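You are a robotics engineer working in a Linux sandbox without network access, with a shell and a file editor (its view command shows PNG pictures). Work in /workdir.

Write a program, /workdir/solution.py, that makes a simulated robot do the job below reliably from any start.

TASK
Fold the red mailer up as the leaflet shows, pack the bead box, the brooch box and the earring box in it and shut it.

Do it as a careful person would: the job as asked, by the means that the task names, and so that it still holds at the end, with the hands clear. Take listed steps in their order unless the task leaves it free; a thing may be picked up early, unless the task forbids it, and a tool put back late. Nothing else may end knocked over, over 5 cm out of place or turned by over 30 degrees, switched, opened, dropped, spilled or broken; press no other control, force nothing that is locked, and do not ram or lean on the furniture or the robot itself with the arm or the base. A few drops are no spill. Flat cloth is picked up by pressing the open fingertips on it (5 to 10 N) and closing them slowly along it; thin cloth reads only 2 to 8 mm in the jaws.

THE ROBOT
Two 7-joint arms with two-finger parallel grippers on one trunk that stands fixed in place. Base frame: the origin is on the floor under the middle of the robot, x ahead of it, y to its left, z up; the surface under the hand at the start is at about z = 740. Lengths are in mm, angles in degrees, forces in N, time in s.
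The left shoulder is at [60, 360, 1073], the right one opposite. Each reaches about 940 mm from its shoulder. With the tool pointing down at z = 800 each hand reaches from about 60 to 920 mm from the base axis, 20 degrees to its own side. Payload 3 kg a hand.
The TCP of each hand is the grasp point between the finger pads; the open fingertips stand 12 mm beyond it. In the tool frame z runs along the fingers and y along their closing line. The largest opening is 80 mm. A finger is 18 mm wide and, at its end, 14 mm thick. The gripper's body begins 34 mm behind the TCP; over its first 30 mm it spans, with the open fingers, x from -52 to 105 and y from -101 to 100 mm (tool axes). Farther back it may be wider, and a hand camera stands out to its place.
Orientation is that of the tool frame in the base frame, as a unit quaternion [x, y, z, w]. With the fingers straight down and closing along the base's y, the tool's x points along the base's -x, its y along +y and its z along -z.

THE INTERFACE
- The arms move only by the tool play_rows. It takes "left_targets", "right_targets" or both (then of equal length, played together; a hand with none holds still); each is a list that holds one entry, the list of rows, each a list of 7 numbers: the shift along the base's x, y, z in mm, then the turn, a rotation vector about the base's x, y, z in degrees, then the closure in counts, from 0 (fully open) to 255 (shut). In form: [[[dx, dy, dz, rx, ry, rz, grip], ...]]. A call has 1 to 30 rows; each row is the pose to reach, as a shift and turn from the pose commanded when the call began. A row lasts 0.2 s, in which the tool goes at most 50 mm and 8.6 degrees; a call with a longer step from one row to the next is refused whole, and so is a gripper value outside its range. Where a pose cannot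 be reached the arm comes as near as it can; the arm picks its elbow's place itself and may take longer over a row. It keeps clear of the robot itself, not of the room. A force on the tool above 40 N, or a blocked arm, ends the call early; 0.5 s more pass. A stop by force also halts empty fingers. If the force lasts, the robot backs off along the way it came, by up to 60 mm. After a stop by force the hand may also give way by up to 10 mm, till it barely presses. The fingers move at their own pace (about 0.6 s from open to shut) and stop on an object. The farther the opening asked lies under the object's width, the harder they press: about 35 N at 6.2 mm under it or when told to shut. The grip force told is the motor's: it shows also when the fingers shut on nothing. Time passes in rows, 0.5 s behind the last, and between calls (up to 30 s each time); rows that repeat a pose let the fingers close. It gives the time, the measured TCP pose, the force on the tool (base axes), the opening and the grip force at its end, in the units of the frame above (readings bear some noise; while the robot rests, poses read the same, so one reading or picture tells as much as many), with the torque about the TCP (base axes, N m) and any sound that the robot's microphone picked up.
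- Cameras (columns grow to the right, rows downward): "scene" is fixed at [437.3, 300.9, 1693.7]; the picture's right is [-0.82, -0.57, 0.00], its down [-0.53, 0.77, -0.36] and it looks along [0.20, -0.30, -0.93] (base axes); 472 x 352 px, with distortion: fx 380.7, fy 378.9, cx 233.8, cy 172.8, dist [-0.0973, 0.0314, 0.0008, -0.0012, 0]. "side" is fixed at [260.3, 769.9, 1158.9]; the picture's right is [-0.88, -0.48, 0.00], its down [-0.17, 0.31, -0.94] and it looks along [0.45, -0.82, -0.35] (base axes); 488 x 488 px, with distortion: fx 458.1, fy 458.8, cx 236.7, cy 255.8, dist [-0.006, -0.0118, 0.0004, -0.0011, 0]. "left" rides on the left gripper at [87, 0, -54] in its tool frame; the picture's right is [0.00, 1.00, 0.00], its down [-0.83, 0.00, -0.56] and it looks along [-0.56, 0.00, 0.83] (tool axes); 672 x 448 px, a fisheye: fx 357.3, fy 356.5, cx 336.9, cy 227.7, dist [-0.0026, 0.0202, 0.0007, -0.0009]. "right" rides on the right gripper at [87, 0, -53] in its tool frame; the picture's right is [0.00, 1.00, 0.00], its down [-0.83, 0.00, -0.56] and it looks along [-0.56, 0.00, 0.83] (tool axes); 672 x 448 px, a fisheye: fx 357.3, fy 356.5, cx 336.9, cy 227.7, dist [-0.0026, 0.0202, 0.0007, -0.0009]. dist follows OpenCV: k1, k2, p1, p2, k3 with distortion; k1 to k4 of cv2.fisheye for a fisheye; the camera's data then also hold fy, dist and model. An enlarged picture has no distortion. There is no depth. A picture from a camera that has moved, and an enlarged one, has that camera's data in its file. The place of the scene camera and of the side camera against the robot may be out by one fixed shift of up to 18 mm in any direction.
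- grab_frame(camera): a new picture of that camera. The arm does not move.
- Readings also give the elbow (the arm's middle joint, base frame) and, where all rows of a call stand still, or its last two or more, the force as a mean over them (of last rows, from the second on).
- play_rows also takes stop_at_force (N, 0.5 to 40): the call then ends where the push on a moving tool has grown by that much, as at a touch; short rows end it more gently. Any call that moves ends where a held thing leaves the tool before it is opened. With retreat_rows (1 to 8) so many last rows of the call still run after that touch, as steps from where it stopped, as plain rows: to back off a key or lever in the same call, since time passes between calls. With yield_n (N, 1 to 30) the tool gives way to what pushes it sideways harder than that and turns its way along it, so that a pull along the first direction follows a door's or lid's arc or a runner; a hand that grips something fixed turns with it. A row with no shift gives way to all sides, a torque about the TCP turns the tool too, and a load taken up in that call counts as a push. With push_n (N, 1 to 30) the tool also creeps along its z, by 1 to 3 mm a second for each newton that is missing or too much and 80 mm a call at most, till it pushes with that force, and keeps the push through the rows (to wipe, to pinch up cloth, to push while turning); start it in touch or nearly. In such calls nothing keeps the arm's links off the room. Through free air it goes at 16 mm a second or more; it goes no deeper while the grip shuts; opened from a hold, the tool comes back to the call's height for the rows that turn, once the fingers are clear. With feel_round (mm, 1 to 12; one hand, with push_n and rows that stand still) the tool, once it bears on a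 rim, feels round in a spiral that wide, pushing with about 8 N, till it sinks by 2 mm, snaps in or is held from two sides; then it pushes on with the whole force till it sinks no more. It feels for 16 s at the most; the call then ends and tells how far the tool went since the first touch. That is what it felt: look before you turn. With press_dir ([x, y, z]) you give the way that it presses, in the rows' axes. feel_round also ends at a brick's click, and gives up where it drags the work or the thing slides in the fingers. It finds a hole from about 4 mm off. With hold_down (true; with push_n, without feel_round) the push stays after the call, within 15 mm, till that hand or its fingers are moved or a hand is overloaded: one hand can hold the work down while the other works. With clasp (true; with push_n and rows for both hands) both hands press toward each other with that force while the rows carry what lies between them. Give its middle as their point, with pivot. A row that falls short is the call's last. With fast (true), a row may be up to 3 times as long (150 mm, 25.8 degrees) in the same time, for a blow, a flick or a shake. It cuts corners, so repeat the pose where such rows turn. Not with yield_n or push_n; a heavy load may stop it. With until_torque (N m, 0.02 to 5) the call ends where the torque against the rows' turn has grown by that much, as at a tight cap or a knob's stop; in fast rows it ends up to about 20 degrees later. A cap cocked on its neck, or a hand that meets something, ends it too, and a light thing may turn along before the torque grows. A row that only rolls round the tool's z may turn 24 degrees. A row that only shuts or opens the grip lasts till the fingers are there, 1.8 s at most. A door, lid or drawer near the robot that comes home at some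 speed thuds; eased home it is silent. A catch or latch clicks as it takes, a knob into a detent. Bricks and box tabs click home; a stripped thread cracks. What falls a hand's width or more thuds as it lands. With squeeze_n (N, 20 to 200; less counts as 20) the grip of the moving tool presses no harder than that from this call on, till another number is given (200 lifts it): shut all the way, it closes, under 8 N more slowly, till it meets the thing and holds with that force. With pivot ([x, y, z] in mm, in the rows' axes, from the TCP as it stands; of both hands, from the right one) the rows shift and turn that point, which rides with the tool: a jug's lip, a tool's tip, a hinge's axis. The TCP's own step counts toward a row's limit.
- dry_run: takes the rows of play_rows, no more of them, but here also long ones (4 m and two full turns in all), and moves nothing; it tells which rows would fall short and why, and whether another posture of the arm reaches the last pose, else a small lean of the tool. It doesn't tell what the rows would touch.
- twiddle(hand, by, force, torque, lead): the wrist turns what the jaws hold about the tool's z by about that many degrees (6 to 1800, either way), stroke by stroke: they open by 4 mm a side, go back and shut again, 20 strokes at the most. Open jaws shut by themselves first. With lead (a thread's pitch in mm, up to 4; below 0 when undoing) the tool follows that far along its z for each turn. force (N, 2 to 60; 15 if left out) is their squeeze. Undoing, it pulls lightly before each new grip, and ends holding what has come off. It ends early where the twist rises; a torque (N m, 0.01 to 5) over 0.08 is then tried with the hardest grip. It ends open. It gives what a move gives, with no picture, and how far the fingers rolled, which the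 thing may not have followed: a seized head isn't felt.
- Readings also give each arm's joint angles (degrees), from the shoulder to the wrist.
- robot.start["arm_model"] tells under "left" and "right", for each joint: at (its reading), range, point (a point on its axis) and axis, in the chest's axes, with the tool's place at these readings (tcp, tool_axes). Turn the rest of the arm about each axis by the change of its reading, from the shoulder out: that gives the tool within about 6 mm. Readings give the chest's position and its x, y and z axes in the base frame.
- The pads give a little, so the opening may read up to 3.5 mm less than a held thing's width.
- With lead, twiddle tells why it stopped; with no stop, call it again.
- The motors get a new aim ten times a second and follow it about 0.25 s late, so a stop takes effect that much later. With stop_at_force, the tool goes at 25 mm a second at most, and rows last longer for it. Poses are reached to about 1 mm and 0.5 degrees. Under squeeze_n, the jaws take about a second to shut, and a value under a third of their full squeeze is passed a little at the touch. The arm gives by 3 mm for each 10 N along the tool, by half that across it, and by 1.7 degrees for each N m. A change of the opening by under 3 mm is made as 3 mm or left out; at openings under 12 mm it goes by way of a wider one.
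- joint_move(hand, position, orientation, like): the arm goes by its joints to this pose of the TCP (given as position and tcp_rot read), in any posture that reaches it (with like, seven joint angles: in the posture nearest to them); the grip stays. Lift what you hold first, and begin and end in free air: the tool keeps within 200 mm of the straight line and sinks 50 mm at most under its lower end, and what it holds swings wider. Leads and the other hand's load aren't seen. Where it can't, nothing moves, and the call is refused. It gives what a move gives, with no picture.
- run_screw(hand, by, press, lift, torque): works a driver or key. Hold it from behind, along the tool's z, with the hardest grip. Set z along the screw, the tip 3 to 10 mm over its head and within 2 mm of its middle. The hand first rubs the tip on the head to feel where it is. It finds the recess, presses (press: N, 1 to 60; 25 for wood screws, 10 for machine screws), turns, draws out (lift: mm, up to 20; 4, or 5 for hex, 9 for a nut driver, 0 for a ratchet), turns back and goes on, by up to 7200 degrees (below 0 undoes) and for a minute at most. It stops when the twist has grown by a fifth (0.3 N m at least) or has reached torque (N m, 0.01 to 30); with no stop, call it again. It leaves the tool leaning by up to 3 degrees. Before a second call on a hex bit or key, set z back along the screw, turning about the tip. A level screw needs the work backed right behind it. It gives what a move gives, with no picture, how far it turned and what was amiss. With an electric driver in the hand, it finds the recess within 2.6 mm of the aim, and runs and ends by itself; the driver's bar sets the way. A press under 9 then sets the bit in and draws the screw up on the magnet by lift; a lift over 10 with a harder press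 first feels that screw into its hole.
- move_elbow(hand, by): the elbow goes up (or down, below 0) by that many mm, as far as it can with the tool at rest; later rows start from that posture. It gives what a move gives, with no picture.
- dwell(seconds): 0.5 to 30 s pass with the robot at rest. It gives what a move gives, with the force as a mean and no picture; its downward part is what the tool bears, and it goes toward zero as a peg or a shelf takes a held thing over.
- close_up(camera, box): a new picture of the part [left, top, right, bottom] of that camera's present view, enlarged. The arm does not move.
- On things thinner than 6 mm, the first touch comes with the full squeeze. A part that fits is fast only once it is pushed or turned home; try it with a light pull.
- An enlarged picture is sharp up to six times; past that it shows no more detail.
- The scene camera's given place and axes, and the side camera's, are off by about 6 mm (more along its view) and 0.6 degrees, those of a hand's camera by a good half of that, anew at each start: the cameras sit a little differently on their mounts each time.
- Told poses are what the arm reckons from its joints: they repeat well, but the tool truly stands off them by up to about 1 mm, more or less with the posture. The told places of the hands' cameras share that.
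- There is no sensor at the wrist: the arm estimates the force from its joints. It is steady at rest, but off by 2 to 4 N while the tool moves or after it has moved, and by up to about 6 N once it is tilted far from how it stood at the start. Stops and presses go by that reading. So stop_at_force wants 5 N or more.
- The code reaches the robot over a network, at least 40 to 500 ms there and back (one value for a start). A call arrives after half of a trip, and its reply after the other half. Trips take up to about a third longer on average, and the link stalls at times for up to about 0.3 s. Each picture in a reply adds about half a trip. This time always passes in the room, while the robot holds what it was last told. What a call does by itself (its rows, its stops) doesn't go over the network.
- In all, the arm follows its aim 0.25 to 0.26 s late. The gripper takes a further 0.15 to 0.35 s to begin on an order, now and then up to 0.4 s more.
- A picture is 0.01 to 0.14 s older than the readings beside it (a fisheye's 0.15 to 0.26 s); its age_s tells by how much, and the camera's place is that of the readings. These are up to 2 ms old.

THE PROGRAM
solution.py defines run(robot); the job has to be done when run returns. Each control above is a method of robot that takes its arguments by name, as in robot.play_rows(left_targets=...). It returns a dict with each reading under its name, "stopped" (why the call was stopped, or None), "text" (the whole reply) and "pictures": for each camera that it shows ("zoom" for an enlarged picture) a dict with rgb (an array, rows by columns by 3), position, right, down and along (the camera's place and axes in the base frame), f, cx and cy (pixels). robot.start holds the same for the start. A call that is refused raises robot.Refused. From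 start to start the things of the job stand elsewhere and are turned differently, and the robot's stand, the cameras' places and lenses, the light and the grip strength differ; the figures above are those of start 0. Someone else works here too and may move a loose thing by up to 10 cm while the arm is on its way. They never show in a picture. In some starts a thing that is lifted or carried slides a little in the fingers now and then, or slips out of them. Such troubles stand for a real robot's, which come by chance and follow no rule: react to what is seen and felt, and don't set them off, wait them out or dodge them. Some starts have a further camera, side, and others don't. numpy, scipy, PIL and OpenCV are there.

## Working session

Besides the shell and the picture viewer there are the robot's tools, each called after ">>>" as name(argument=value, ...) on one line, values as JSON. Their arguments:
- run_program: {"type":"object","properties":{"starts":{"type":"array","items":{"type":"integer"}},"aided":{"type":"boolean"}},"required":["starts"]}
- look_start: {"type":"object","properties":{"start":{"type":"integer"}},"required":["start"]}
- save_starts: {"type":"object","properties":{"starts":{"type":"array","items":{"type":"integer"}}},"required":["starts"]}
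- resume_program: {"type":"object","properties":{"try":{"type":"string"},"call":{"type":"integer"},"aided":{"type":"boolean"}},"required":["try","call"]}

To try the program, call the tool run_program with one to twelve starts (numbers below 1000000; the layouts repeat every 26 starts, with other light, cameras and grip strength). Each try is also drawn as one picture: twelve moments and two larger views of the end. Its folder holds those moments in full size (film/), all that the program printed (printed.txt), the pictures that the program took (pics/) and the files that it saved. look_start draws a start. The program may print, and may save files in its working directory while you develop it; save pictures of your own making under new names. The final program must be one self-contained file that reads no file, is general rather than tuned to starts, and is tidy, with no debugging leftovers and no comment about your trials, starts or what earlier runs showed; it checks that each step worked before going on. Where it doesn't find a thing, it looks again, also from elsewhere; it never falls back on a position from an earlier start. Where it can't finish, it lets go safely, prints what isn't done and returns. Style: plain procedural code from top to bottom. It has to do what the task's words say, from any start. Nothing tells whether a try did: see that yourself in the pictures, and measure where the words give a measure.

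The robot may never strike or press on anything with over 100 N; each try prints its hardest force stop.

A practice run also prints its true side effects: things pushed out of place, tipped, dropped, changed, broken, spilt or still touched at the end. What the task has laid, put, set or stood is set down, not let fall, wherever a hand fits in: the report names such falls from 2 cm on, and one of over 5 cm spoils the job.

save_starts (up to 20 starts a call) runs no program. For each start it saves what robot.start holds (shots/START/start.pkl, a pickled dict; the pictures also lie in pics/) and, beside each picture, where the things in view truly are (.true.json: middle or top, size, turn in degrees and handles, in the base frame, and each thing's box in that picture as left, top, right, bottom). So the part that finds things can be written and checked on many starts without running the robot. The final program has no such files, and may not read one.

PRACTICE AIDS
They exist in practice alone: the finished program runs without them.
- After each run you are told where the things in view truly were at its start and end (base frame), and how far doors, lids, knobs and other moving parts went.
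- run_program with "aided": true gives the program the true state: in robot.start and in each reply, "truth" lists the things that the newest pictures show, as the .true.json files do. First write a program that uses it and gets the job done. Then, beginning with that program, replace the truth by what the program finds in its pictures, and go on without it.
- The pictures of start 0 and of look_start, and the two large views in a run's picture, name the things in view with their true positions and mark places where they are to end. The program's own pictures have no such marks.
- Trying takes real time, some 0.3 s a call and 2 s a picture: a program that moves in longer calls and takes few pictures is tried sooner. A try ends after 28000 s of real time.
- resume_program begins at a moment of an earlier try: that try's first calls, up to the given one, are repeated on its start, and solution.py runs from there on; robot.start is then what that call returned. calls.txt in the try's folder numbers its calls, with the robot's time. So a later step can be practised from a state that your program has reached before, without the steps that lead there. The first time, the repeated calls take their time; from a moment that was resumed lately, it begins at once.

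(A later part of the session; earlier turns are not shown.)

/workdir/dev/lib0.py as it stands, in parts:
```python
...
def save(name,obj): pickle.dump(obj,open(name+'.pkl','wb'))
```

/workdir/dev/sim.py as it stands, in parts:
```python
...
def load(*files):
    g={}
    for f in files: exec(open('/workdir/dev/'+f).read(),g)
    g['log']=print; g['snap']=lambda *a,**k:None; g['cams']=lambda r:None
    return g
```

View /workdir/runs/034_start44/film.png

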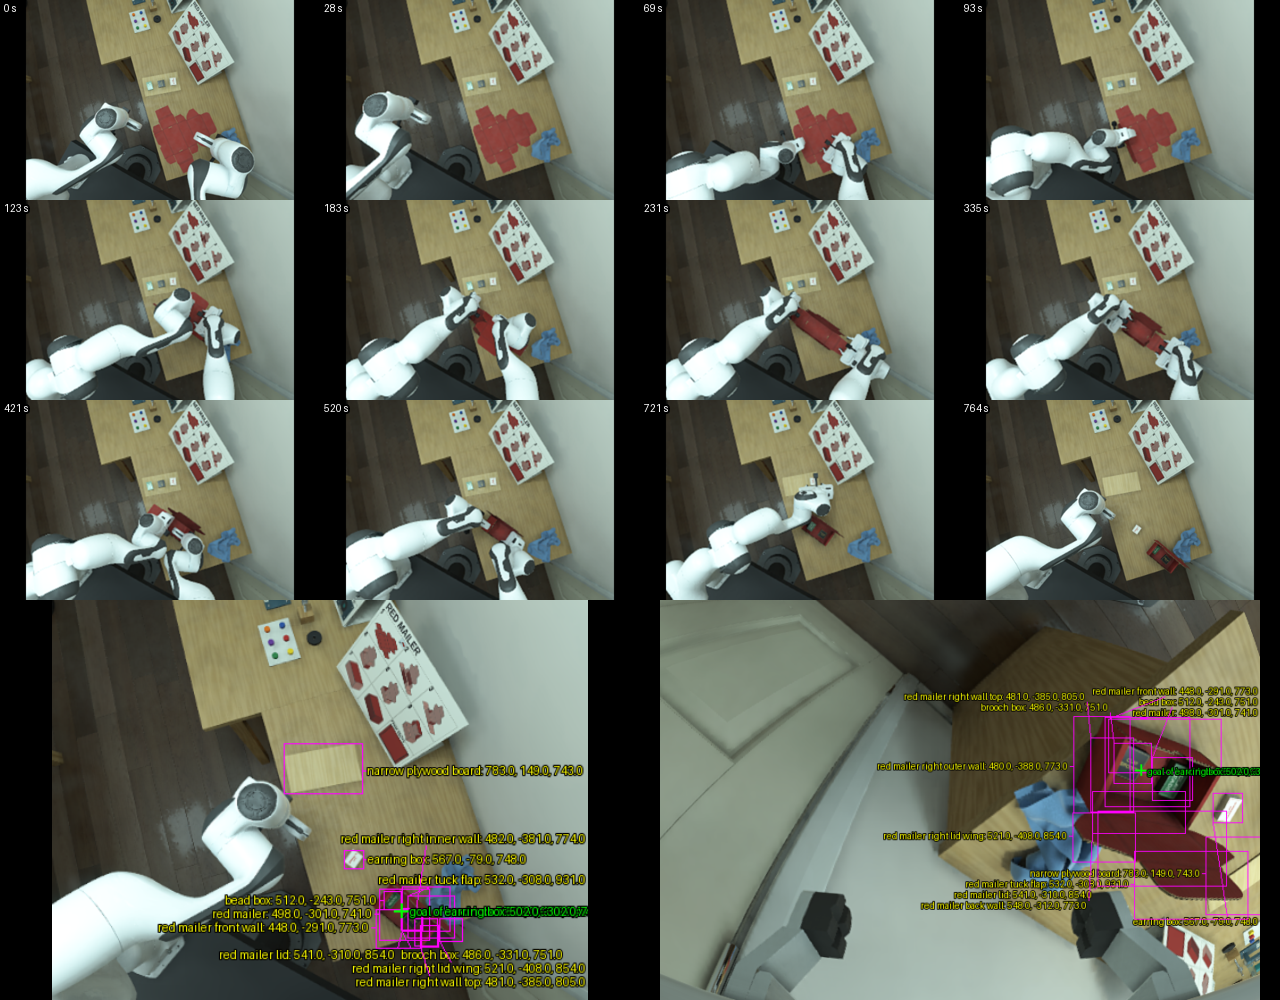

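```bash
cd /workdir/runs/034_start44; head -8 log.txt | cut -c1-200; sed -n '315,322p;352,378p' calls.txt | cut -c1-260; ls film pics | head -90 | tr '\n' ' '; ls v03*
```

```text
wall 118
0 find_blank () c0 t0
  boxes ea:q0.90,3.2,-1.3,0 br:q0.97,1.1,-1.1,0 be:q0.98,0.8,-0.2,-1
  blank c20 t38 M-0.5,-0.0,-0.2 
  z 741.1 at [ 509. -102. -127.] work [560. -85. -98.] mounts [-0.2, -0.9, 2.2, -0.0, -0.0, -0.3, -0.7, -0.9, -1.8, -0.4, 0.1, -0.1]
1 start_folding () c22 t38
  press right load 27 unl 1 n3 [49.3, 62.2, 6.8] F[5, 0, 27] w77.1 g0
  look l  c30 t58 M-1.1,0.3,0.2 
315 635.0 s play_rows
316 635.0 s grab_frame
317 641.7 s play_rows
318 641.8 s grab_frame
319 643.5 s play_rows
320 643.6 s close_up
321 644.4 s play_rows
322 645.3 s play_rows
352 708.5 s play_rows
353 708.5 s close_up
354 714.1 s play_rows
355 714.1 s grab_frame
356 720.6 s play_rows
357 720.6 s grab_frame
358 722.2 s play_rows
359 724.7 s play_rows
360 726.2 s play_rows
361 727.9 s play_rows
362 731.7 s play_rows
363 733.8 s play_rows
364 735.0 s play_rows
365 738.0 s play_rows
366 738.0 s grab_frame
367 740.1 s play_rows
368 743.4 s play_rows
369 744.1 s play_rows
370 745.8 s play_rows
371 746.7 s play_rows
372 753.1 s play_rows
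373 754.6 s play_rows
374 756.4 s play_rows
375 757.9 s play_rows
376 759.6 s play_rows
377 759.7 s close_up
378 761.7 s play_rows
film: 00_0s.png 01_28s.png 02_69s.png 03_93s.png 04_123s.png 05_183s.png 06_231s.png 07_335s.png 08_421s.png 09_520s.png 10_721s.png 11_764s.png  pics: 000_left.json 000_left.png 000_right.json 000_right.png 000_scene.json 000_scene.png 000_side.json 000_side.png 002_left.json 002_left.png 004_right.json 004_right.png 014_left.json 014_left.png 016_left.json 016_left.png 020_right.json 020_right.png 023_right.json 023_right.png 025_right.json 025_right.png 026_scene.json 026_scene.png 027_zoom.json 027_zoom.png 036_left.json 036_left.png 037_zoom.json 037_zoom.png 055_zoom.json 055_zoom.png 066_zoom.json 066_zoom.png 069_right.json 069_right.png 070_zoom.json 070_zoom.png 088_zoom.json 088_zoom.png 095_right.json 095_right.png 096_zoom.json 096_zoom.png 105_right.json 105_right.png 106_zoom.json 106_zoom.png 121_zoom.json 121_zoom.png 123_right.json 123_right.png 124_zoom.json 124_zoom.png 134_zoom.json 134_zoom.png 136_right.json 136_right.png 137_zoom.json 137_zoom.png 154_zoom.json 154_zoom.png 157_right.json 157_right.png 158_zoom.json 158_zoom.png 170_left.json 170_left.png 171_zoom.json 171_zoom.png 187_zoom.json 187_zoom.png 189_left.json 189_left.png 190_zoom.json v0300_boxes.pkl
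v0316_boxes.pkl
v0318_boxes.pkl
v0335_twoleft.pkl
v0335_tworight.pkl
v0337_boxes.pkl
v0339_boxes.pkl
v0353_twoleft.pkl
v0353_tworight.pkl
v0355_boxes.pkl
v0357_boxes.pkl
v0366_boxes.pkl
```

```bash
cd /workdir; grep -n "def spare_reach" -A14 src/p*.py; grep -n "def choose_workplace" -B3 -A75 src/p2.py; grep -n "^[A-Z_]* *=" src/p1.py | cut -c1-200; cat dev/kin.py
```

```text
src/p2.py:86:def spare_reach(side, position, z):
src/p2.py-87-    """How much farther the arm could stretch with the TCP at this position and the tool along z."""
src/p2.py-88-    wrist = position - 207 * z - vec(60, -360 * side, 1073)
src/p2.py-89-    along = (wrist * z).sum(-1)
src/p2.py-90-    return 719 - np.hypot(along, np.sqrt((wrist ** 2).sum(-1) - along ** 2) - 88)
src/p2.py-91-
src/p2.py-92-
src/p2.py-93-def gaps_to(mask):
src/p2.py-94-    """For each cell of the map the distance to the nearest cell of the mask; negative within it."""
src/p2.py-95-    outside, inside = (cv2.distanceTransform(np.uint8(cells), cv2.DIST_L2, 5) for cells in (~mask, mask))
src/p2.py-96-    return CELL * (outside - inside)
src/p2.py-97-
src/p2.py-98-
src/p2.py-99-def placed(places, points):
src/p2.py-100-    """Points of the mailer's frame in the room, for each place given as x, y and yaw."""
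144-    return vec(MAP_X.flat[cost.argmin()], MAP_Y.flat[cost.argmin()], known['z'])
145-
146-
147:def choose_workplace():
148-    """The place and turn of the mailer where both arms reach it, the table bears it and nothing is in the way."""
149-    to_things, to_edge = known['to things'], known['to edge']
150-    hands = [(side * u, v, 0) for side in NAME for u, v in ((245, -70), (245, -20), (245, 30), (200, 80))]
151-    bearing = [(-90, -55, 0), (90, -55, 0), (-190, 0, 0), (190, 0, 0), (70, 160, 0)]
152-    places = vec(*[(x, y, yaw) for x in range(525, 640, 5) for y in range(-280, -60, 5) for yaw in (-92, -95, -98)])
153-    cost = 0.03 * np.linalg.norm(places[:, :2] - (565, -185), axis=1) + 0.1 * np.abs(places[:, 2] + 95)
154-    cost += intrusion(to_things, places, BLANK, 15) + 0.03 * intrusion(to_things, places, BLANK, 70)
155-    cost += intrusion(to_things, places, hands, 10)
156-    cost += 0.7 * intrusion(to_edge, places, bearing, 20) + 0.1 * intrusion(to_edge, places, bearing, 50)
157-    for side, tip, behind in FARTHEST:
158-        tip, behind = placed(places, [tip, behind]).transpose(1, 0, 2)
159-        cost += 2 * np.maximum(12 - spare_reach(side, tip - 12 * unit(tip - behind), unit(tip - behind)), 0)
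160-    return places[cost.argmin()]
161-
162-
163-def choose_route():
164-    """Places of the mailer on a way to the workplace that leads round the things and well clear of the cloth."""
165-    start, goal = vec(known['x'], known['y'], known['yaw']), known['workplace']
166-    start[2] = goal[2] + wrapped(start[2] - goal[2])
167-    shares, caught = np.linspace(0, 1, 9)[1:, None], spot_on_cloth() is not None
168-    routes = []
169-    for bend in [vec(x, y, 0) for x in range(-120, 61, 20) for y in range(-60, 121, 20)]:
170-        for first_part in (0, 0.5):
171-            by = start + (goal - start) * first_part + bend
172-            route = np.vstack([start + (by - start) * shares, by + (goal - by) * shares])
173-            cost = intrusion(known['to things'], route, BLANK, 15).mean() + 0.02 * np.linalg.norm(bend) - first_part
174-            routes.append((cost + caught * 0.15 * intrusion(known['to cloth'], by[None], BLANK, 70)[0], route))
175-    return min(routes, key=lambda entry: entry[0])[1]
16:NAME = {LEFT: 'left', RIGHT: 'right'}
19:CARD = 2.7          # thickness of the card
20:HALF_DEPTH = 51.5   # from the middle of the base to the creases of the front and back walls
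21:HALF_WIDTH = 88.3   # the same for the side walls
22:WALL = 63.0         # from the foot of a wall to its top
23:RIM = 65.7          # top of the folded side walls
24:HINGE = 64.4        # height of the lid's crease on the upright back wall
25:LID = 99.4          # from that crease to the tuck's
26:CARRY_ANGLE = 70    # of the front wall while the mailer is carried by it
27:TABLE = 740.0       # the table's height, till a finger has felt it
28:RED = 0.19          # the least redness of the card in a picture
29:BOX_HEIGHT = 16.0
30:BOX_SIZE = {'bead box': (55.0, 36.0), 'earring box': (50.0, 40.0), 'brooch box': (46.0, 46.0)}
31:BOX_PLACE = {'bead box': LEFT, 'brooch box': RIGHT, 'earring box': 0}
32:TRAY_WIDTH = 125    # of the board under the boxes, which has the table's colour
34:POSE_DOUBTS = {'x': 10, 'y': 10, 'yaw': 3}
35:CAMERA_MOUNT = (87, 0, -54)
36:ROLL_MIDDLE = {LEFT: -80, RIGHT: 70}
37:STAND_BY = {LEFT: (470, 330, 1070), RIGHT: (400, -560, 1050)}
38:CALIBRATION_VIEWS = {LEFT: ((-20, 35), (-70, 35)), RIGHT: ((-40, 20), (15, 35), (80, 25))}  # heading and tilt
41:HAND_BALLS = ([(0, y, -68, 42) for y in (-75, -38, 0, 38, 75)] + [(88, 0, -64, 28), (-40, 0, -62, 28)]
45:FARTHEST = ((LEFT, (-35, 43, 141), (-66, 65, 234)), (LEFT, (-44, -4, 100), (-18, -4, 197)),
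92:DOWN = tool_axes(-H, -U)
158:PANELS = describe_panels()
159:CREASES = [name for name in PANELS if name != 'base']
160:OUTLINES = {name: sample_outline(panel[3], 4) for name, panel in PANELS.items()}
161:BLANK = np.vstack([points[::4] for points, _ in OUTLINES.values()])
162:RINGS = {name: np.array([(*(a + (b - a) * share), 0) for a, b in zip(vec(*panel[3]), np.roll(panel[3], -1, 0))
164:BORDERS = {name: sample_outline(panel[3], 1000) for name, panel in PANELS.items()}
394:CELL = 3.0
from lib0 import *
_S=pickle.load(open('/workdir/shots/0/start.pkl','rb')); AM=_S['arm_model']; CH=A([0,0,1073.])
def _rod(a,t):
    K=A([[0,-a[2],a[1]],[a[2],0,-a[0]],[-a[1],a[0],0]]); return np.eye(3)+np.sin(t)*K+(1-np.cos(t))*K@K
def fk(h,q):
    m=AM[h]; R=np.eye(3); t=CH.copy(); pts=[];ax=[]
    for i in range(7):
        a=unit(m['axis'][i]); p=A(m['point'][i]); pts.append(R@p+t); ax.append(R@a)
        Ri=_rod(a,np.radians(q[i]-m['at'][i])); t=t+R@(p-Ri@p); R=R@Ri
    return R@A(m['tcp'])+t,R@A(m['tool_axes']).T,A(pts),A(ax)
def ik(h,p,R,q0=None,it=60):
    m=AM[h]; lim=A(m['range']); q=A(m['at'] if q0 is None else q0,float).copy(); mid=lim.mean(1); half=(lim[:,1]-lim[:,0])/2
    for k in range(it):
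        p1,R1,pts,ax=fk(h,q)
        e=np.r_[(p-p1)/300,Rot.from_matrix(R@R1.T).as_rotvec()]
        J=np.vstack([np.cross(ax,p1-pts).T/300,ax.T])
        n=np.linalg.norm(e); e=e*min(1,0.3/(n+1e-9))
        Ji=J.T@np.linalg.inv(J@J.T+1e-3*np.eye(6))
        s=(q-mid)/half; g=-0.15*s**7-0.01*s*A([1,0,1,0,1,0,0])
        dq=Ji@e+(np.eye(7)-Ji@J)@g*(k<it-8)
        q=np.clip(q+np.degrees(dq),lim[:,0]+2,lim[:,1]-2)
        if n<1e-3 and k>6: break
    p1,R1,pts,ax=fk(h,q)
    return q,np.linalg.norm(p-p1),np.degrees(Rot.from_matrix(R@R1.T).magnitude()),pts
def reach(h,p,R,q0=None,turn=None):
    """follow a straight path from q0"""
    q=A(AM[h]['at'] if q0 is None else q0,float); p0,R0,_,_=fk(h,q)
    for pp,RR in interp(p0,R0,p,R,nsteps(p0,R0,p,R,80,20)): q,e,er,pts=ik(h,pp,RR,q,12)
    return ik(h,p,R,q)
def show(tag,h,p,R,q0=None):
    q,e,er,pts=reach(h,p,R,q0)
    print(f"{tag:22s}{h[0]} q{np.round(q).astype(int).tolist()} err {e:.0f}/{er:.0f} elbow{np.round(pts[3]).astype(int).tolist()} wrist{np.round(pts[5]).astype(int).tolist()}")
    return q
if __name__=='__main__':
    p,R,pts,ax=fk('right',[-1.6,63.7,30.4,72.3,-15.6,85.0,-154.3]); print(p,Rot.from_matrix(R).as_quat(),pts[3])
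    show('t','right',p,R,[10,20,4,110,0,56,-100])
    def pose(pos,az,tilt,cam_up=True):
        d=A([np.cos(np.radians(az)),np.sin(np.radians(az)),0]); z=d*np.sin(np.radians(tilt))+A([0,0,-np.cos(np.radians(tilt))])
        return A(pos,float),frame(z,(d+[0,0,1e-3]) if cam_up else -d)
    for pos in([520,-200,790],[620,-250,790]):
      for az in(0,45,90,135,180,-45,-90):
        q=None
        # turn first while upright
        for a in np.linspace(180,az if az<=180 else az,6): q=reach('right',*pose(pos,a,1),q)[0]
        for t in (45,70): q=show(f'{pos[0]} az{az} t{t} camup','right',*pose(pos,az,t),q)
    for pos in([520,-100,790],[620,-170,790]):
      for az in(0,-45,-90,-135):
        q=None
        for a in np.linspace(-180,az,6): q=reach('left',*pose(pos,a,1),q)[0]
        for t in (20,45,70): q=show(f'{pos[0]} az{az} t{t} camup','left',*pose(pos,az,t),q)
```

```bash
cd /workdir/dev; cat > q1.py <<'E'
import pickle,numpy as np,glob
from PIL import Image
np.set_printoptions(precision=2,suppress=True)
for f in('0316','0318','0339','0357','0366'):
    d=pickle.load(open(f'../runs/034_start44/v{f}_boxes.pkl','rb')); a=d['aim'][-1]; print(f,a[0],'z',a[1][:,2],'x',a[1][:,0],d['T']['earring box']['centre'],d['T'].get('red mailer',{}).get('centre'))
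P=sorted(glob.glob('../runs/034_start44/pics/*.png'))[-16:]; print([p[-14:] for p in P])
ims=[Image.open('../runs/034_start44/film/10_721s.png').convert('RGB')]+[Image.open(p).convert('RGB') for p in P if 'zoom' in p or 'left' in p]
W=Image.new('RGB',(1600,1200))
for i,m in enumerate(ims[:16]): m.thumbnail((400,300)); W.paste(m,(i%4*400,i//4*300))
W.save('../v/q1.png')
E
python q1.py; grep -v "saw\|boxes\|^  look .*M" ../runs/034_start77/log.txt | cut -c1-170 | grep "seat c\|fold_wing\|lead_\|!\|^[0-9]\|WRONG\|route\|press right load 11\|work"; echo;  grep -v "saw\|boxes\|^  look .*M" ../runs/034_start60/log.txt | cut -c1-170 | grep "seat c\|fold_wing\|lead_\|!\|^[0-9]\|WRONG\|route\|press right load 11\|work"; cd ../runs; grep -B2 "VISION WRONG" 034_start5[79]/log.txt | cut -c1-220; grep -B4 "TROUBLE the left wing" 034_start57/log.txt | cut -c1-220
```

```text
0316 [794.8  94.7 934.2] z [ 0.1  -0.02 -0.99] x [-0.98  0.17 -0.1 ] [832.0, 89.0, 754.0] [566.0, -84.0, 741.0]
0318 [799.2  65.3 810.4] z [ 0.48  0.33 -0.81] x [0.67 0.46 0.59] [832.0, 89.0, 754.0] [566.0, -84.0, 741.0]
0339 [799.5  65.2 809.9] z [ 0.48  0.33 -0.81] x [0.67 0.46 0.59] [832.0, 89.0, 754.0] [566.0, -85.0, 741.0]
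0357 [799.3  65.6 810.2] z [ 0.48  0.33 -0.81] x [0.67 0.46 0.58] [832.0, 89.0, 754.0] [566.0, -84.0, 741.0]
0366 [627.4 107.3 822.8] z [ 0.    0.01 -1.  ] x [0.82 0.57 0.01] [627.0, 109.0, 748.0] [527.0, -131.0, 741.0]
['s/375_left.png', '/378_right.png', 's/380_zoom.png', 's/382_left.png', 's/385_left.png', 's/387_zoom.png', 's/394_left.png', '/397_right.png', 's/399_zoom.png', 's/401_left.png', 's/404_left.png', 's/413_left.png', 's/425_zoom.png', 's/427_left.png', 's/429_zoom.png', 's/430_zoom.png']
0 find_blank () c0 t0
  z 740.5 at [ 627. -218. -134.] work [ 565. -230.  -95.] mounts [-0.8, -3.1, -3.4, 0.1, 0.3, 0.3, 0.2, -1.0, -2.4, -0.2, -0.2, -0.1]
1 start_folding () c22 t39
  press right load 11 unl 2 n4 [23.7, 288.3, 4.5] F[1, 0, 11] w0.0 g29
  route [[536.0, -204.0, -115.0], [565.0, -230.0, -95.0]] spot [ 817.  -435.   740.5]
  carry_to_workplace c55 t107 M-1.2,1.9,-0.3 F=69
2 stand_ends_up (1,) c80 t161
3 stand_ends_up (-1,) c136 t292
4 build_side_wall (1,) c164 t362
  ! c200 t435 astride<squeeze_wall stopped in row 2 (right hand): the held thing left the tool; the commanded pose is now the measured one
  ! c219 t466 logged<astride heard: click
  seat c220 t467 M0.6,-1.1,0.1 F=88 B=88 Lbe=79 Rfe=90 Rbe=90 Ro=90 Rt=90 Ri=89
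5 build_side_wall (-1,) c229 t483
  ! c268 t555 logged<astride heard: click
  seat c268 t555 M-0.2,-0.6,-0.7 F=90 Lfe=90 Lbe=90 Lo=90 Lt=90 Li=90 Rfe=89 Rbe=89 Ro=90 Rt=90 Ri=89
6 pack_box ('bead box',) c277 t568
7 pack_box ('brooch box',) c295 t604
8 pack_box ('earring box',) c313 t633
9 shut_mailer () c331 t665
  fold_wing c357 t735 M0.0,-0.8,-0.7 F=90 Lbe=89 Lo=90 Lt=89 Li=91 Lw=95 Rfe=89 Rbe=89 Ro=90 Rt=89 Ri=90
  fold_wing c382 t801 M0.5,-0.2,0.5 F=90 B=91 Lfe=90 Lbe=90 Lo=90 Lt=94 Li=85 Lw=95 Rt=88 Rw=99
  lead_tuck_in c403 t832 M0.6,-0.9,0.1 F=89 lid=81 tuck=98 Lfe=89 Lo=90 Lt=95 Li=85 Lw=95 Rfe=89 Rt=88 Rw=99

0 find_blank () c0 t0
  z 740.2 at [ 631. -169. -119.] work [ 565. -185.  -95.] mounts [-0.1, -5.3, 1.0, -0.1, 0.5, -0.2, -2.1, -0.3, 11.2, 0.0, 0.4, 0.3]
1 start_folding () c22 t42
  route [[599.0, -177.0, -107.0], [565.0, -185.0, -95.0]] spot None
  carry_to_workplace c51 t106 M0.1,1.6,0.1 F=69
2 stand_ends_up (1,) c74 t159
3 stand_ends_up (-1,) c130 t296
4 build_side_wall (1,) c157 t369
  ! c210 t476 logged<astride heard: click
  seat c212 t480 M0.5,-0.9,0.1 F=88 B=89 Lbe=78 Rfe=90 Rbe=90 Ro=90 Rt=91 Ri=88
5 build_side_wall (-1,) c221 t496
  ! c253 t560 astride<squeeze_wall stopped in row 4 (left hand): the held thing left the tool; the commanded pose is now the measured one
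  ! c265 t579 logged<astride heard: click
  seat c266 t580 M-0.4,-1.4,-0.1 F=90 Lfe=90 Lbe=90 Lo=90 Lt=90 Li=89 Rfe=89 Rbe=89 Ro=90 Rt=91 Ri=89
6 pack_box ('bead box',) c275 t595
7 pack_box ('brooch box',) c293 t638
8 pack_box ('earring box',) c311 t670
9 shut_mailer () c329 t703
  fold_wing c355 t776 M0.6,-1.1,-0.4 F=90 Lbe=89 Lo=90 Lt=89 Li=90 Lw=98 Rfe=89 Rbe=89 Ro=90 Rt=90 Ri=90
  fold_wing c379 t844 M0.9,0.4,0.4 F=90 B=90 Lfe=90 Lbe=90 Lo=90 Lt=94 Li=85 Lw=98 Rt=89 Rw=98
  lead_tuck_in c400 t878 M-0.3,0.3,-0.3 F=89 lid=81 tuck=97 Lfe=89 Lo=90 Lt=95 Li=85 Lw=98 Rfe=89 Rt=88 Rw=97
034_start57/log.txt-  look r B,F c79 t175 M0.9,8.5,-0.2 F=49
034_start57/log.txt-       saw 0.40 err -0.6,31.5,0.2 F=61/49
034_start57/log.txt:  VISION WRONG
--
034_start57/log.txt-  look lr F,B,lid,tuck c92 t198 M-0.0,-1.5,0.2 
034_start57/log.txt-       saw 0.40 err 3.2,34.5,-0.4 Ro=-4/0
034_start57/log.txt:  VISION WRONG
--
034_start57/log.txt-  look l  c100 t215 M-0.8,-5.7,-0.2 F=49
034_start57/log.txt-       saw 0.80 err -0.0,1.3,0.0 B=-5/-0 lid=11/0 tuck=-8/1 Lbe=32/0 Rbe=36/1 Rw=-16/1
034_start57/log.txt:  VISION WRONG
--
034_start57/log.txt-  look r  c112 t238 M-0.9,0.9,-0.2 F=70 B=10
034_start57/log.txt-       saw 0.48 err -0.8,6.1,-1.3 B=-0/10
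034_start57/log.txt:  VISION WRONG
--
034_start59/log.txt-  look l Lo c239 t609 M-0.8,-0.1,0.5 F=90 B=88 Lfe=86 Lbe=84 Rfe=89 Rbe=89 Ro=90 Rt=90 Ri=89
034_start59/log.txt-       saw 0.81 err 3.1,4.0,-1.1 Ro=93/90 Rt=85/90 Ri=95/89
034_start59/log.txt:  VISION WRONG
  crease_tuck c402 t884 M-1.1,-1.7,-0.5 F=90 B=90 tuck=41 Rfe=89 Rbe=89 Ro=90 Rt=90 Ri=90
  fold_wing c410 t913 M-1.2,-1.8,-0.5 F=90 Lbe=89 Lo=90 Lt=90 Li=90 Lw=99 Rfe=89 Rbe=89 Ro=90 Rt=89 Ri=91
  look l tuck,Lw c415 t921 M-1.1,-1.7,-0.5 F=90 B=90 Lfe=89 Li=90 Rfe=89 Rbe=89 Ro=90 Rt=89 Ri=91
       saw 0.84 err 1.7,1.8,0.1 lid=-6/-1 Lfe=93/89 Li=95/90 Ro=93/90 Rt=85/89 Ri=95/91
  TROUBLE the left wing does not stay in
```

View /workdir/v/q1.png

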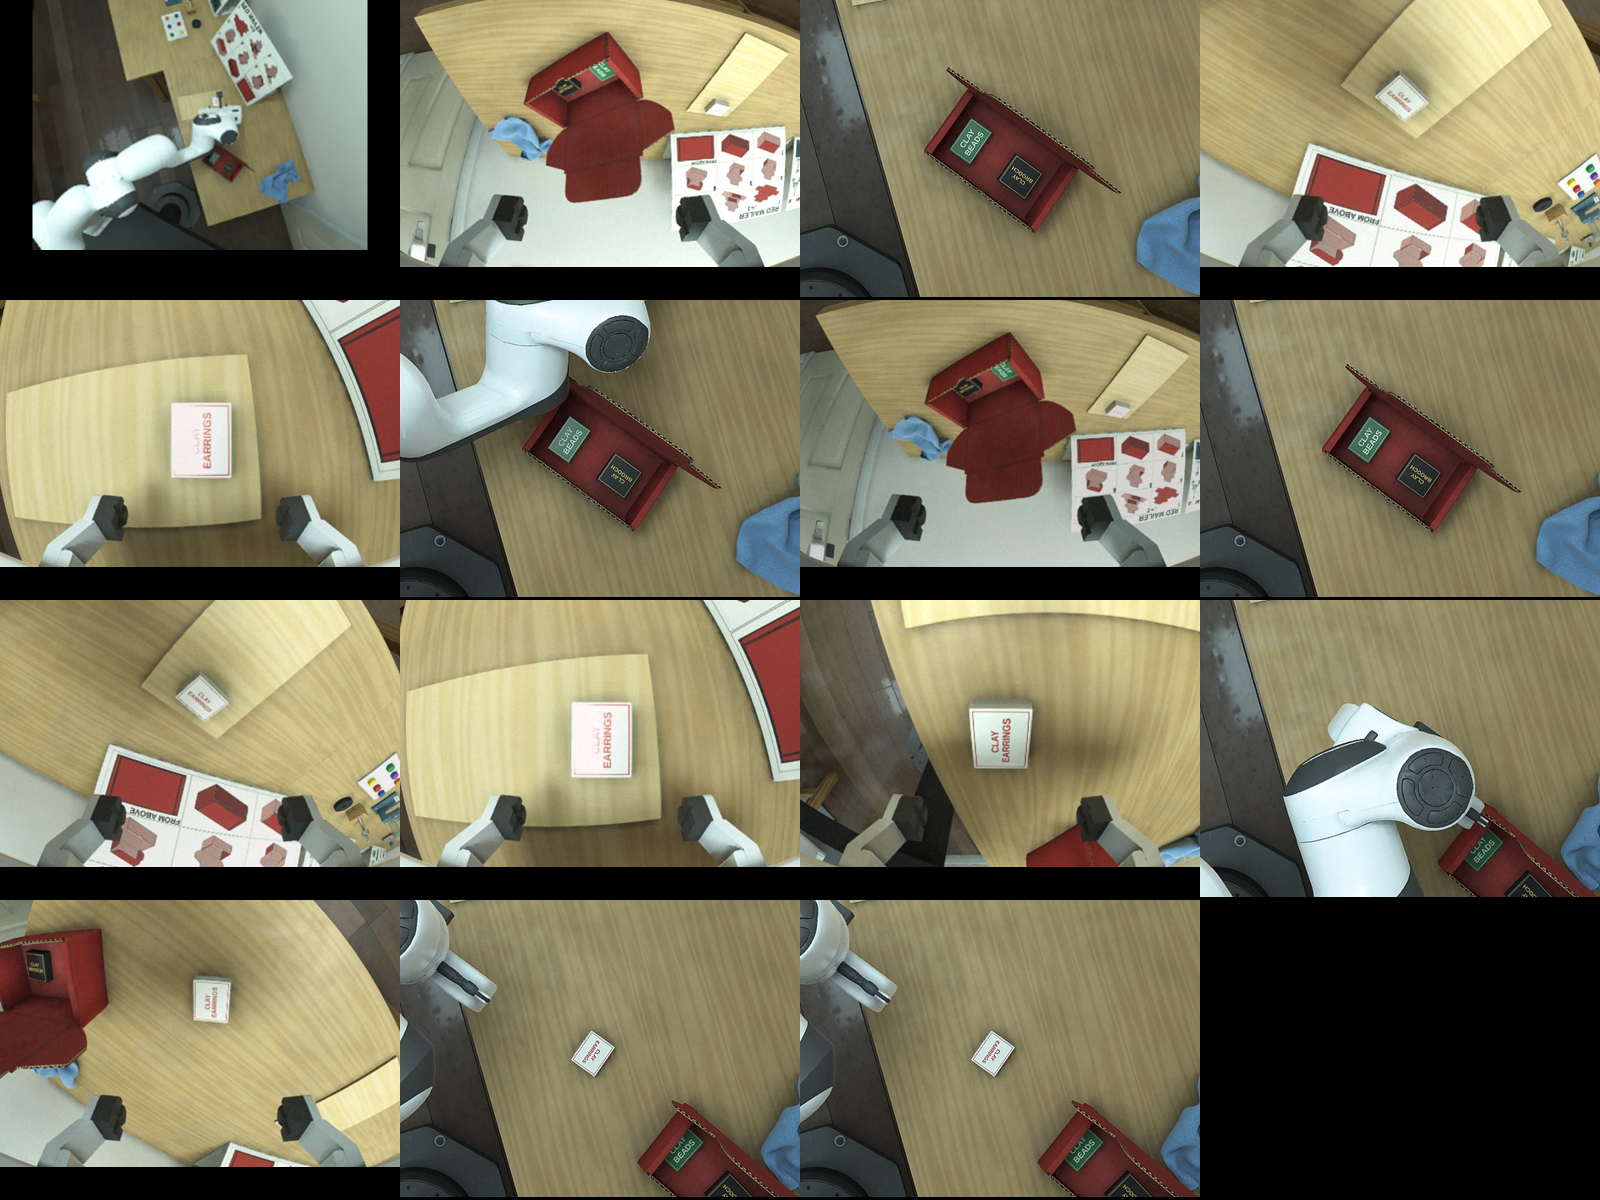

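View /workdir/runs/034_start57/film.png

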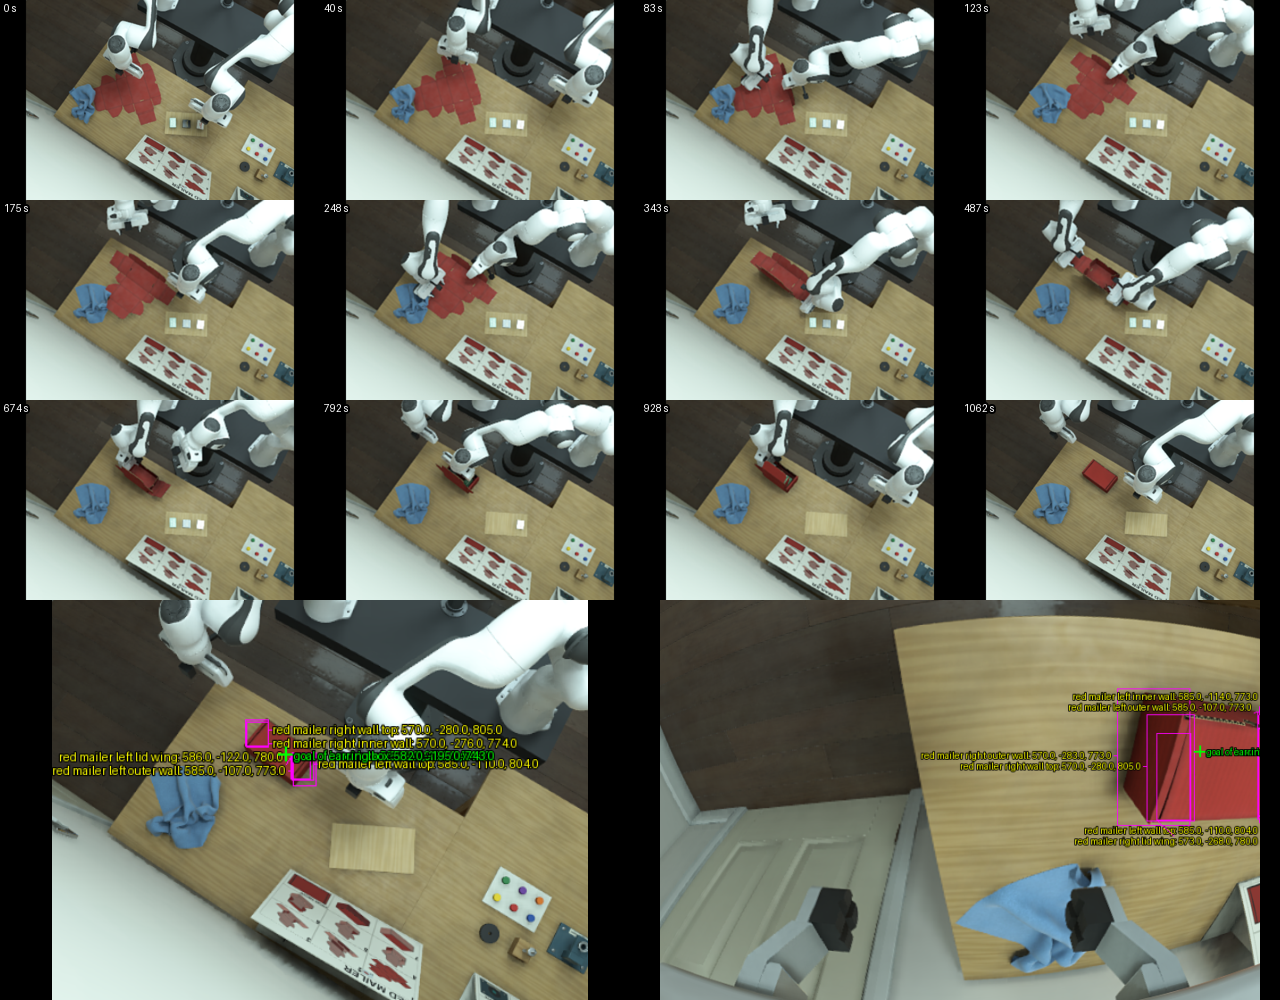

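```bash
cd /workdir/dev; cat > q2.py <<'E'
import glob
from PIL import Image
R='../runs/034_start38/'
P=sorted(glob.glob(R+'film/*'))[6:12]; Z=[p for p in sorted(glob.glob(R+'pics/*zoom.png'))]; print([z[-12:-9] for z in Z])
Z=[z for z in Z if 150<int(z[-12:-9])<262][-6:]
W=Image.new('RGB',(1600,1080))
for i,p in enumerate(P+Z): m=Image.open(p).convert('RGB'); m.thumbnail((400,360)); W.paste(m,(i%4*400,i//4*360))
W.save('../v/q1.png')
E
python q2.py; sed -n 99,146p ../src/p2.py; ls *.pkl | tr '\n' ' '; grep -h "work \[" ../runs/03*/log.txt | cut -c1-70 | sort | uniq; grep -ln "choose_workplace" *.py; grep -h -m2 "elbow" ../runs/0[0-2]*/log.txt ../runs/0*/printed.txt | head -20
```

```text
['027', '037', '052', '064', '067', '085', '093', '102', '115', '118', '128', '131', '148', '152', '169', '185', '192', '199', '213', '216', '221', '234', '244', '267', '280', '283', '291', '316', '338', '351']
def placed(places, points):
    """Points of the mailer's frame in the room, for each place given as x, y and yaw."""
    x, y, yaw = places.T[..., None]
    u, v, h = np.array(points, float).T
    return np.dstack([x + cos(yaw) * u - sin(yaw) * v, y + sin(yaw) * u + cos(yaw) * v, 0 * x + known['z'] + h])


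def intrusion(gaps, places, points, margin):
    return np.maximum(margin - pick_up_pixels(gaps, to_cells(placed(places, points))).min(1), 0)


def under_blank():
    cells = np.zeros(MAP_X.shape, np.uint8)
    for panel in PANELS.values():
        cv2.fillConvexPoly(cells, np.int32(to_cells(np.array([in_room(vec(u, v, 0)) for u, v in panel[3]]))), 1)
    return cells > 0


def map_table(views):
    """Maps of the distance to the nearest thing in the way, to the nearest place off the table and to the cloth."""
    free, floor, blue = np.zeros((3, *MAP_X.shape), bool)
    for view in views:
        darkness, seen = from_above(view, 'darkness')
        coolness, redness = (from_above(view, key)[0] for key in ('coolness', 'redness'))
        free |= seen & np.where(redness > RED, under_blank(), (darkness < 0.35) & (coolness < -0.02))
        floor |= seen & (darkness > 0.45) & (coolness < 0.12)
        blue |= seen & (coolness > 0.18) & (darkness < 0.6)
    free = cv2.morphologyEx(np.uint8(free), cv2.MORPH_CLOSE, np.ones((5, 5))) > 0
    things, cloth = (cv2.morphologyEx(np.uint8(cells & ~free), cv2.MORPH_OPEN, np.ones((5, 5)))
                     for cells in (~floor | blue, blue))
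    centres = [tuple(np.int32(to_cells(box_frame(box)[0])).tolist()) for box in boxes.values()]
    for one in centres:
        for other in centres:
            cv2.line(things, one, other, 1, int(TRAY_WIDTH / CELL))
            cv2.line(cloth, one, other, 0, int(TRAY_WIDTH / CELL))
    known.update({'to things': gaps_to(things > 0), 'to edge': gaps_to(~free), 'to cloth': gaps_to(cloth > 0)})


def spot_on_cloth():
    """If the buffing cloth laps over the flat blank: a point well on the cloth, at that place. Otherwise None."""
    lapping = (gaps_to(under_blank()) < 4) & (known['to cloth'] < 0)
    if known['back'] > 20 or prying_side() == RIGHT or not lapping.any():
        return None
    cost = np.hypot(MAP_X - MAP_X[lapping].mean(), MAP_Y - MAP_Y[lapping].mean())
    cost += 3 * np.maximum(20 + known['to cloth'], 0)
    return vec(MAP_X.flat[cost.argmin()], MAP_Y.flat[cost.argmin()], known['z'])


A.pkl B.pkl rec.pkl rec2.pkl scan.pkl st1.pkl st10.pkl st2.pkl st3.pkl st4.pkl st5.pkl st6.pkl st7.pkl st8.pkl st9.pkl st9b.pkl st_failed.pkl st_shut.pkl   z 739.7 at [ 680. -242. -121.] work [ 620. -175.  -95.] mounts [1.1,
  z 739.9 at [ 682. -206. -129.] work [ 620. -175.  -95.] mounts [4.6,
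  z 740.1 at [ 616. -139.  -35.] work [ 560. -150.  -92.] mounts [1.1,
  z 740.2 at [ 610. -169. -139.] work [ 555. -160.  -92.] mounts [-1.2
  z 740.2 at [ 631. -169. -119.] work [ 565. -185.  -95.] mounts [-0.1
  z 740.3 at [ 627. -218. -134.] work [ 565. -240.  -95.] mounts [-1.5
  z 740.4 at [ 574. -182.  -70.] work [ 565. -185.  -95.] mounts [-1.7
  z 740.4 at [ 611. -168. -139.] work [ 560. -160.  -95.] mounts [2.5,
  z 740.4 at [ 679. -242. -121.] work [ 615. -185.  -95.] mounts [-0.8
  z 740.5 at [ 610. -169. -139.] work [ 555. -160.  -92.] mounts [-2.2
  z 740.5 at [ 615. -139.  -35.] work [ 560. -160.  -92.] mounts [0.3,
  z 740.5 at [ 627. -218. -134.] work [ 565. -230.  -95.] mounts [-0.8
  z 740.5 at [ 636. -174. -131.] work [ 565. -185.  -95.] mounts [2.6,
  z 740.5 at [ 682. -206. -129.] work [ 615. -165.  -95.] mounts [3.0,
  z 740.6 at [ 594. -131.  -87.] work [ 565. -185.  -92.] mounts [0.9,
  z 740.6 at [ 616. -139.  -35.] work [ 560. -160.  -92.] mounts [-1.5
  z 740.6 at [ 620. -257.  -82.] work [ 535. -260.  -92.] mounts [-0.3
  z 740.6 at [ 634. -175. -131.] work [ 565. -185.  -95.] mounts [-5.1
  z 740.6 at [ 634. -189.  -87.] work [ 565. -190.  -95.] mounts [6.6,
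  z 740.6 at [ 681. -207. -129.] work [ 620. -175.  -95.] mounts [1.4,
  z 741.1 at [ 509. -102. -127.] work [560. -85. -98.] mounts [-0.2, -
  z 741.1 at [ 678. -243. -120.] work [ 620. -175.  -95.] mounts [-0.3
m1.py
left_elbow: [32.0, 353.0, 1397.8]
right_elbow: [376.0, -327.1, 1148.9]
left_elbow: [127.0, 355.9, 1393.1]
right_elbow: [203.1, -326.0, 1364.0]
left_elbow: [129.2, 356.1, 1391.9]
right_elbow: [364.0, -252.1, 1126.9]
```

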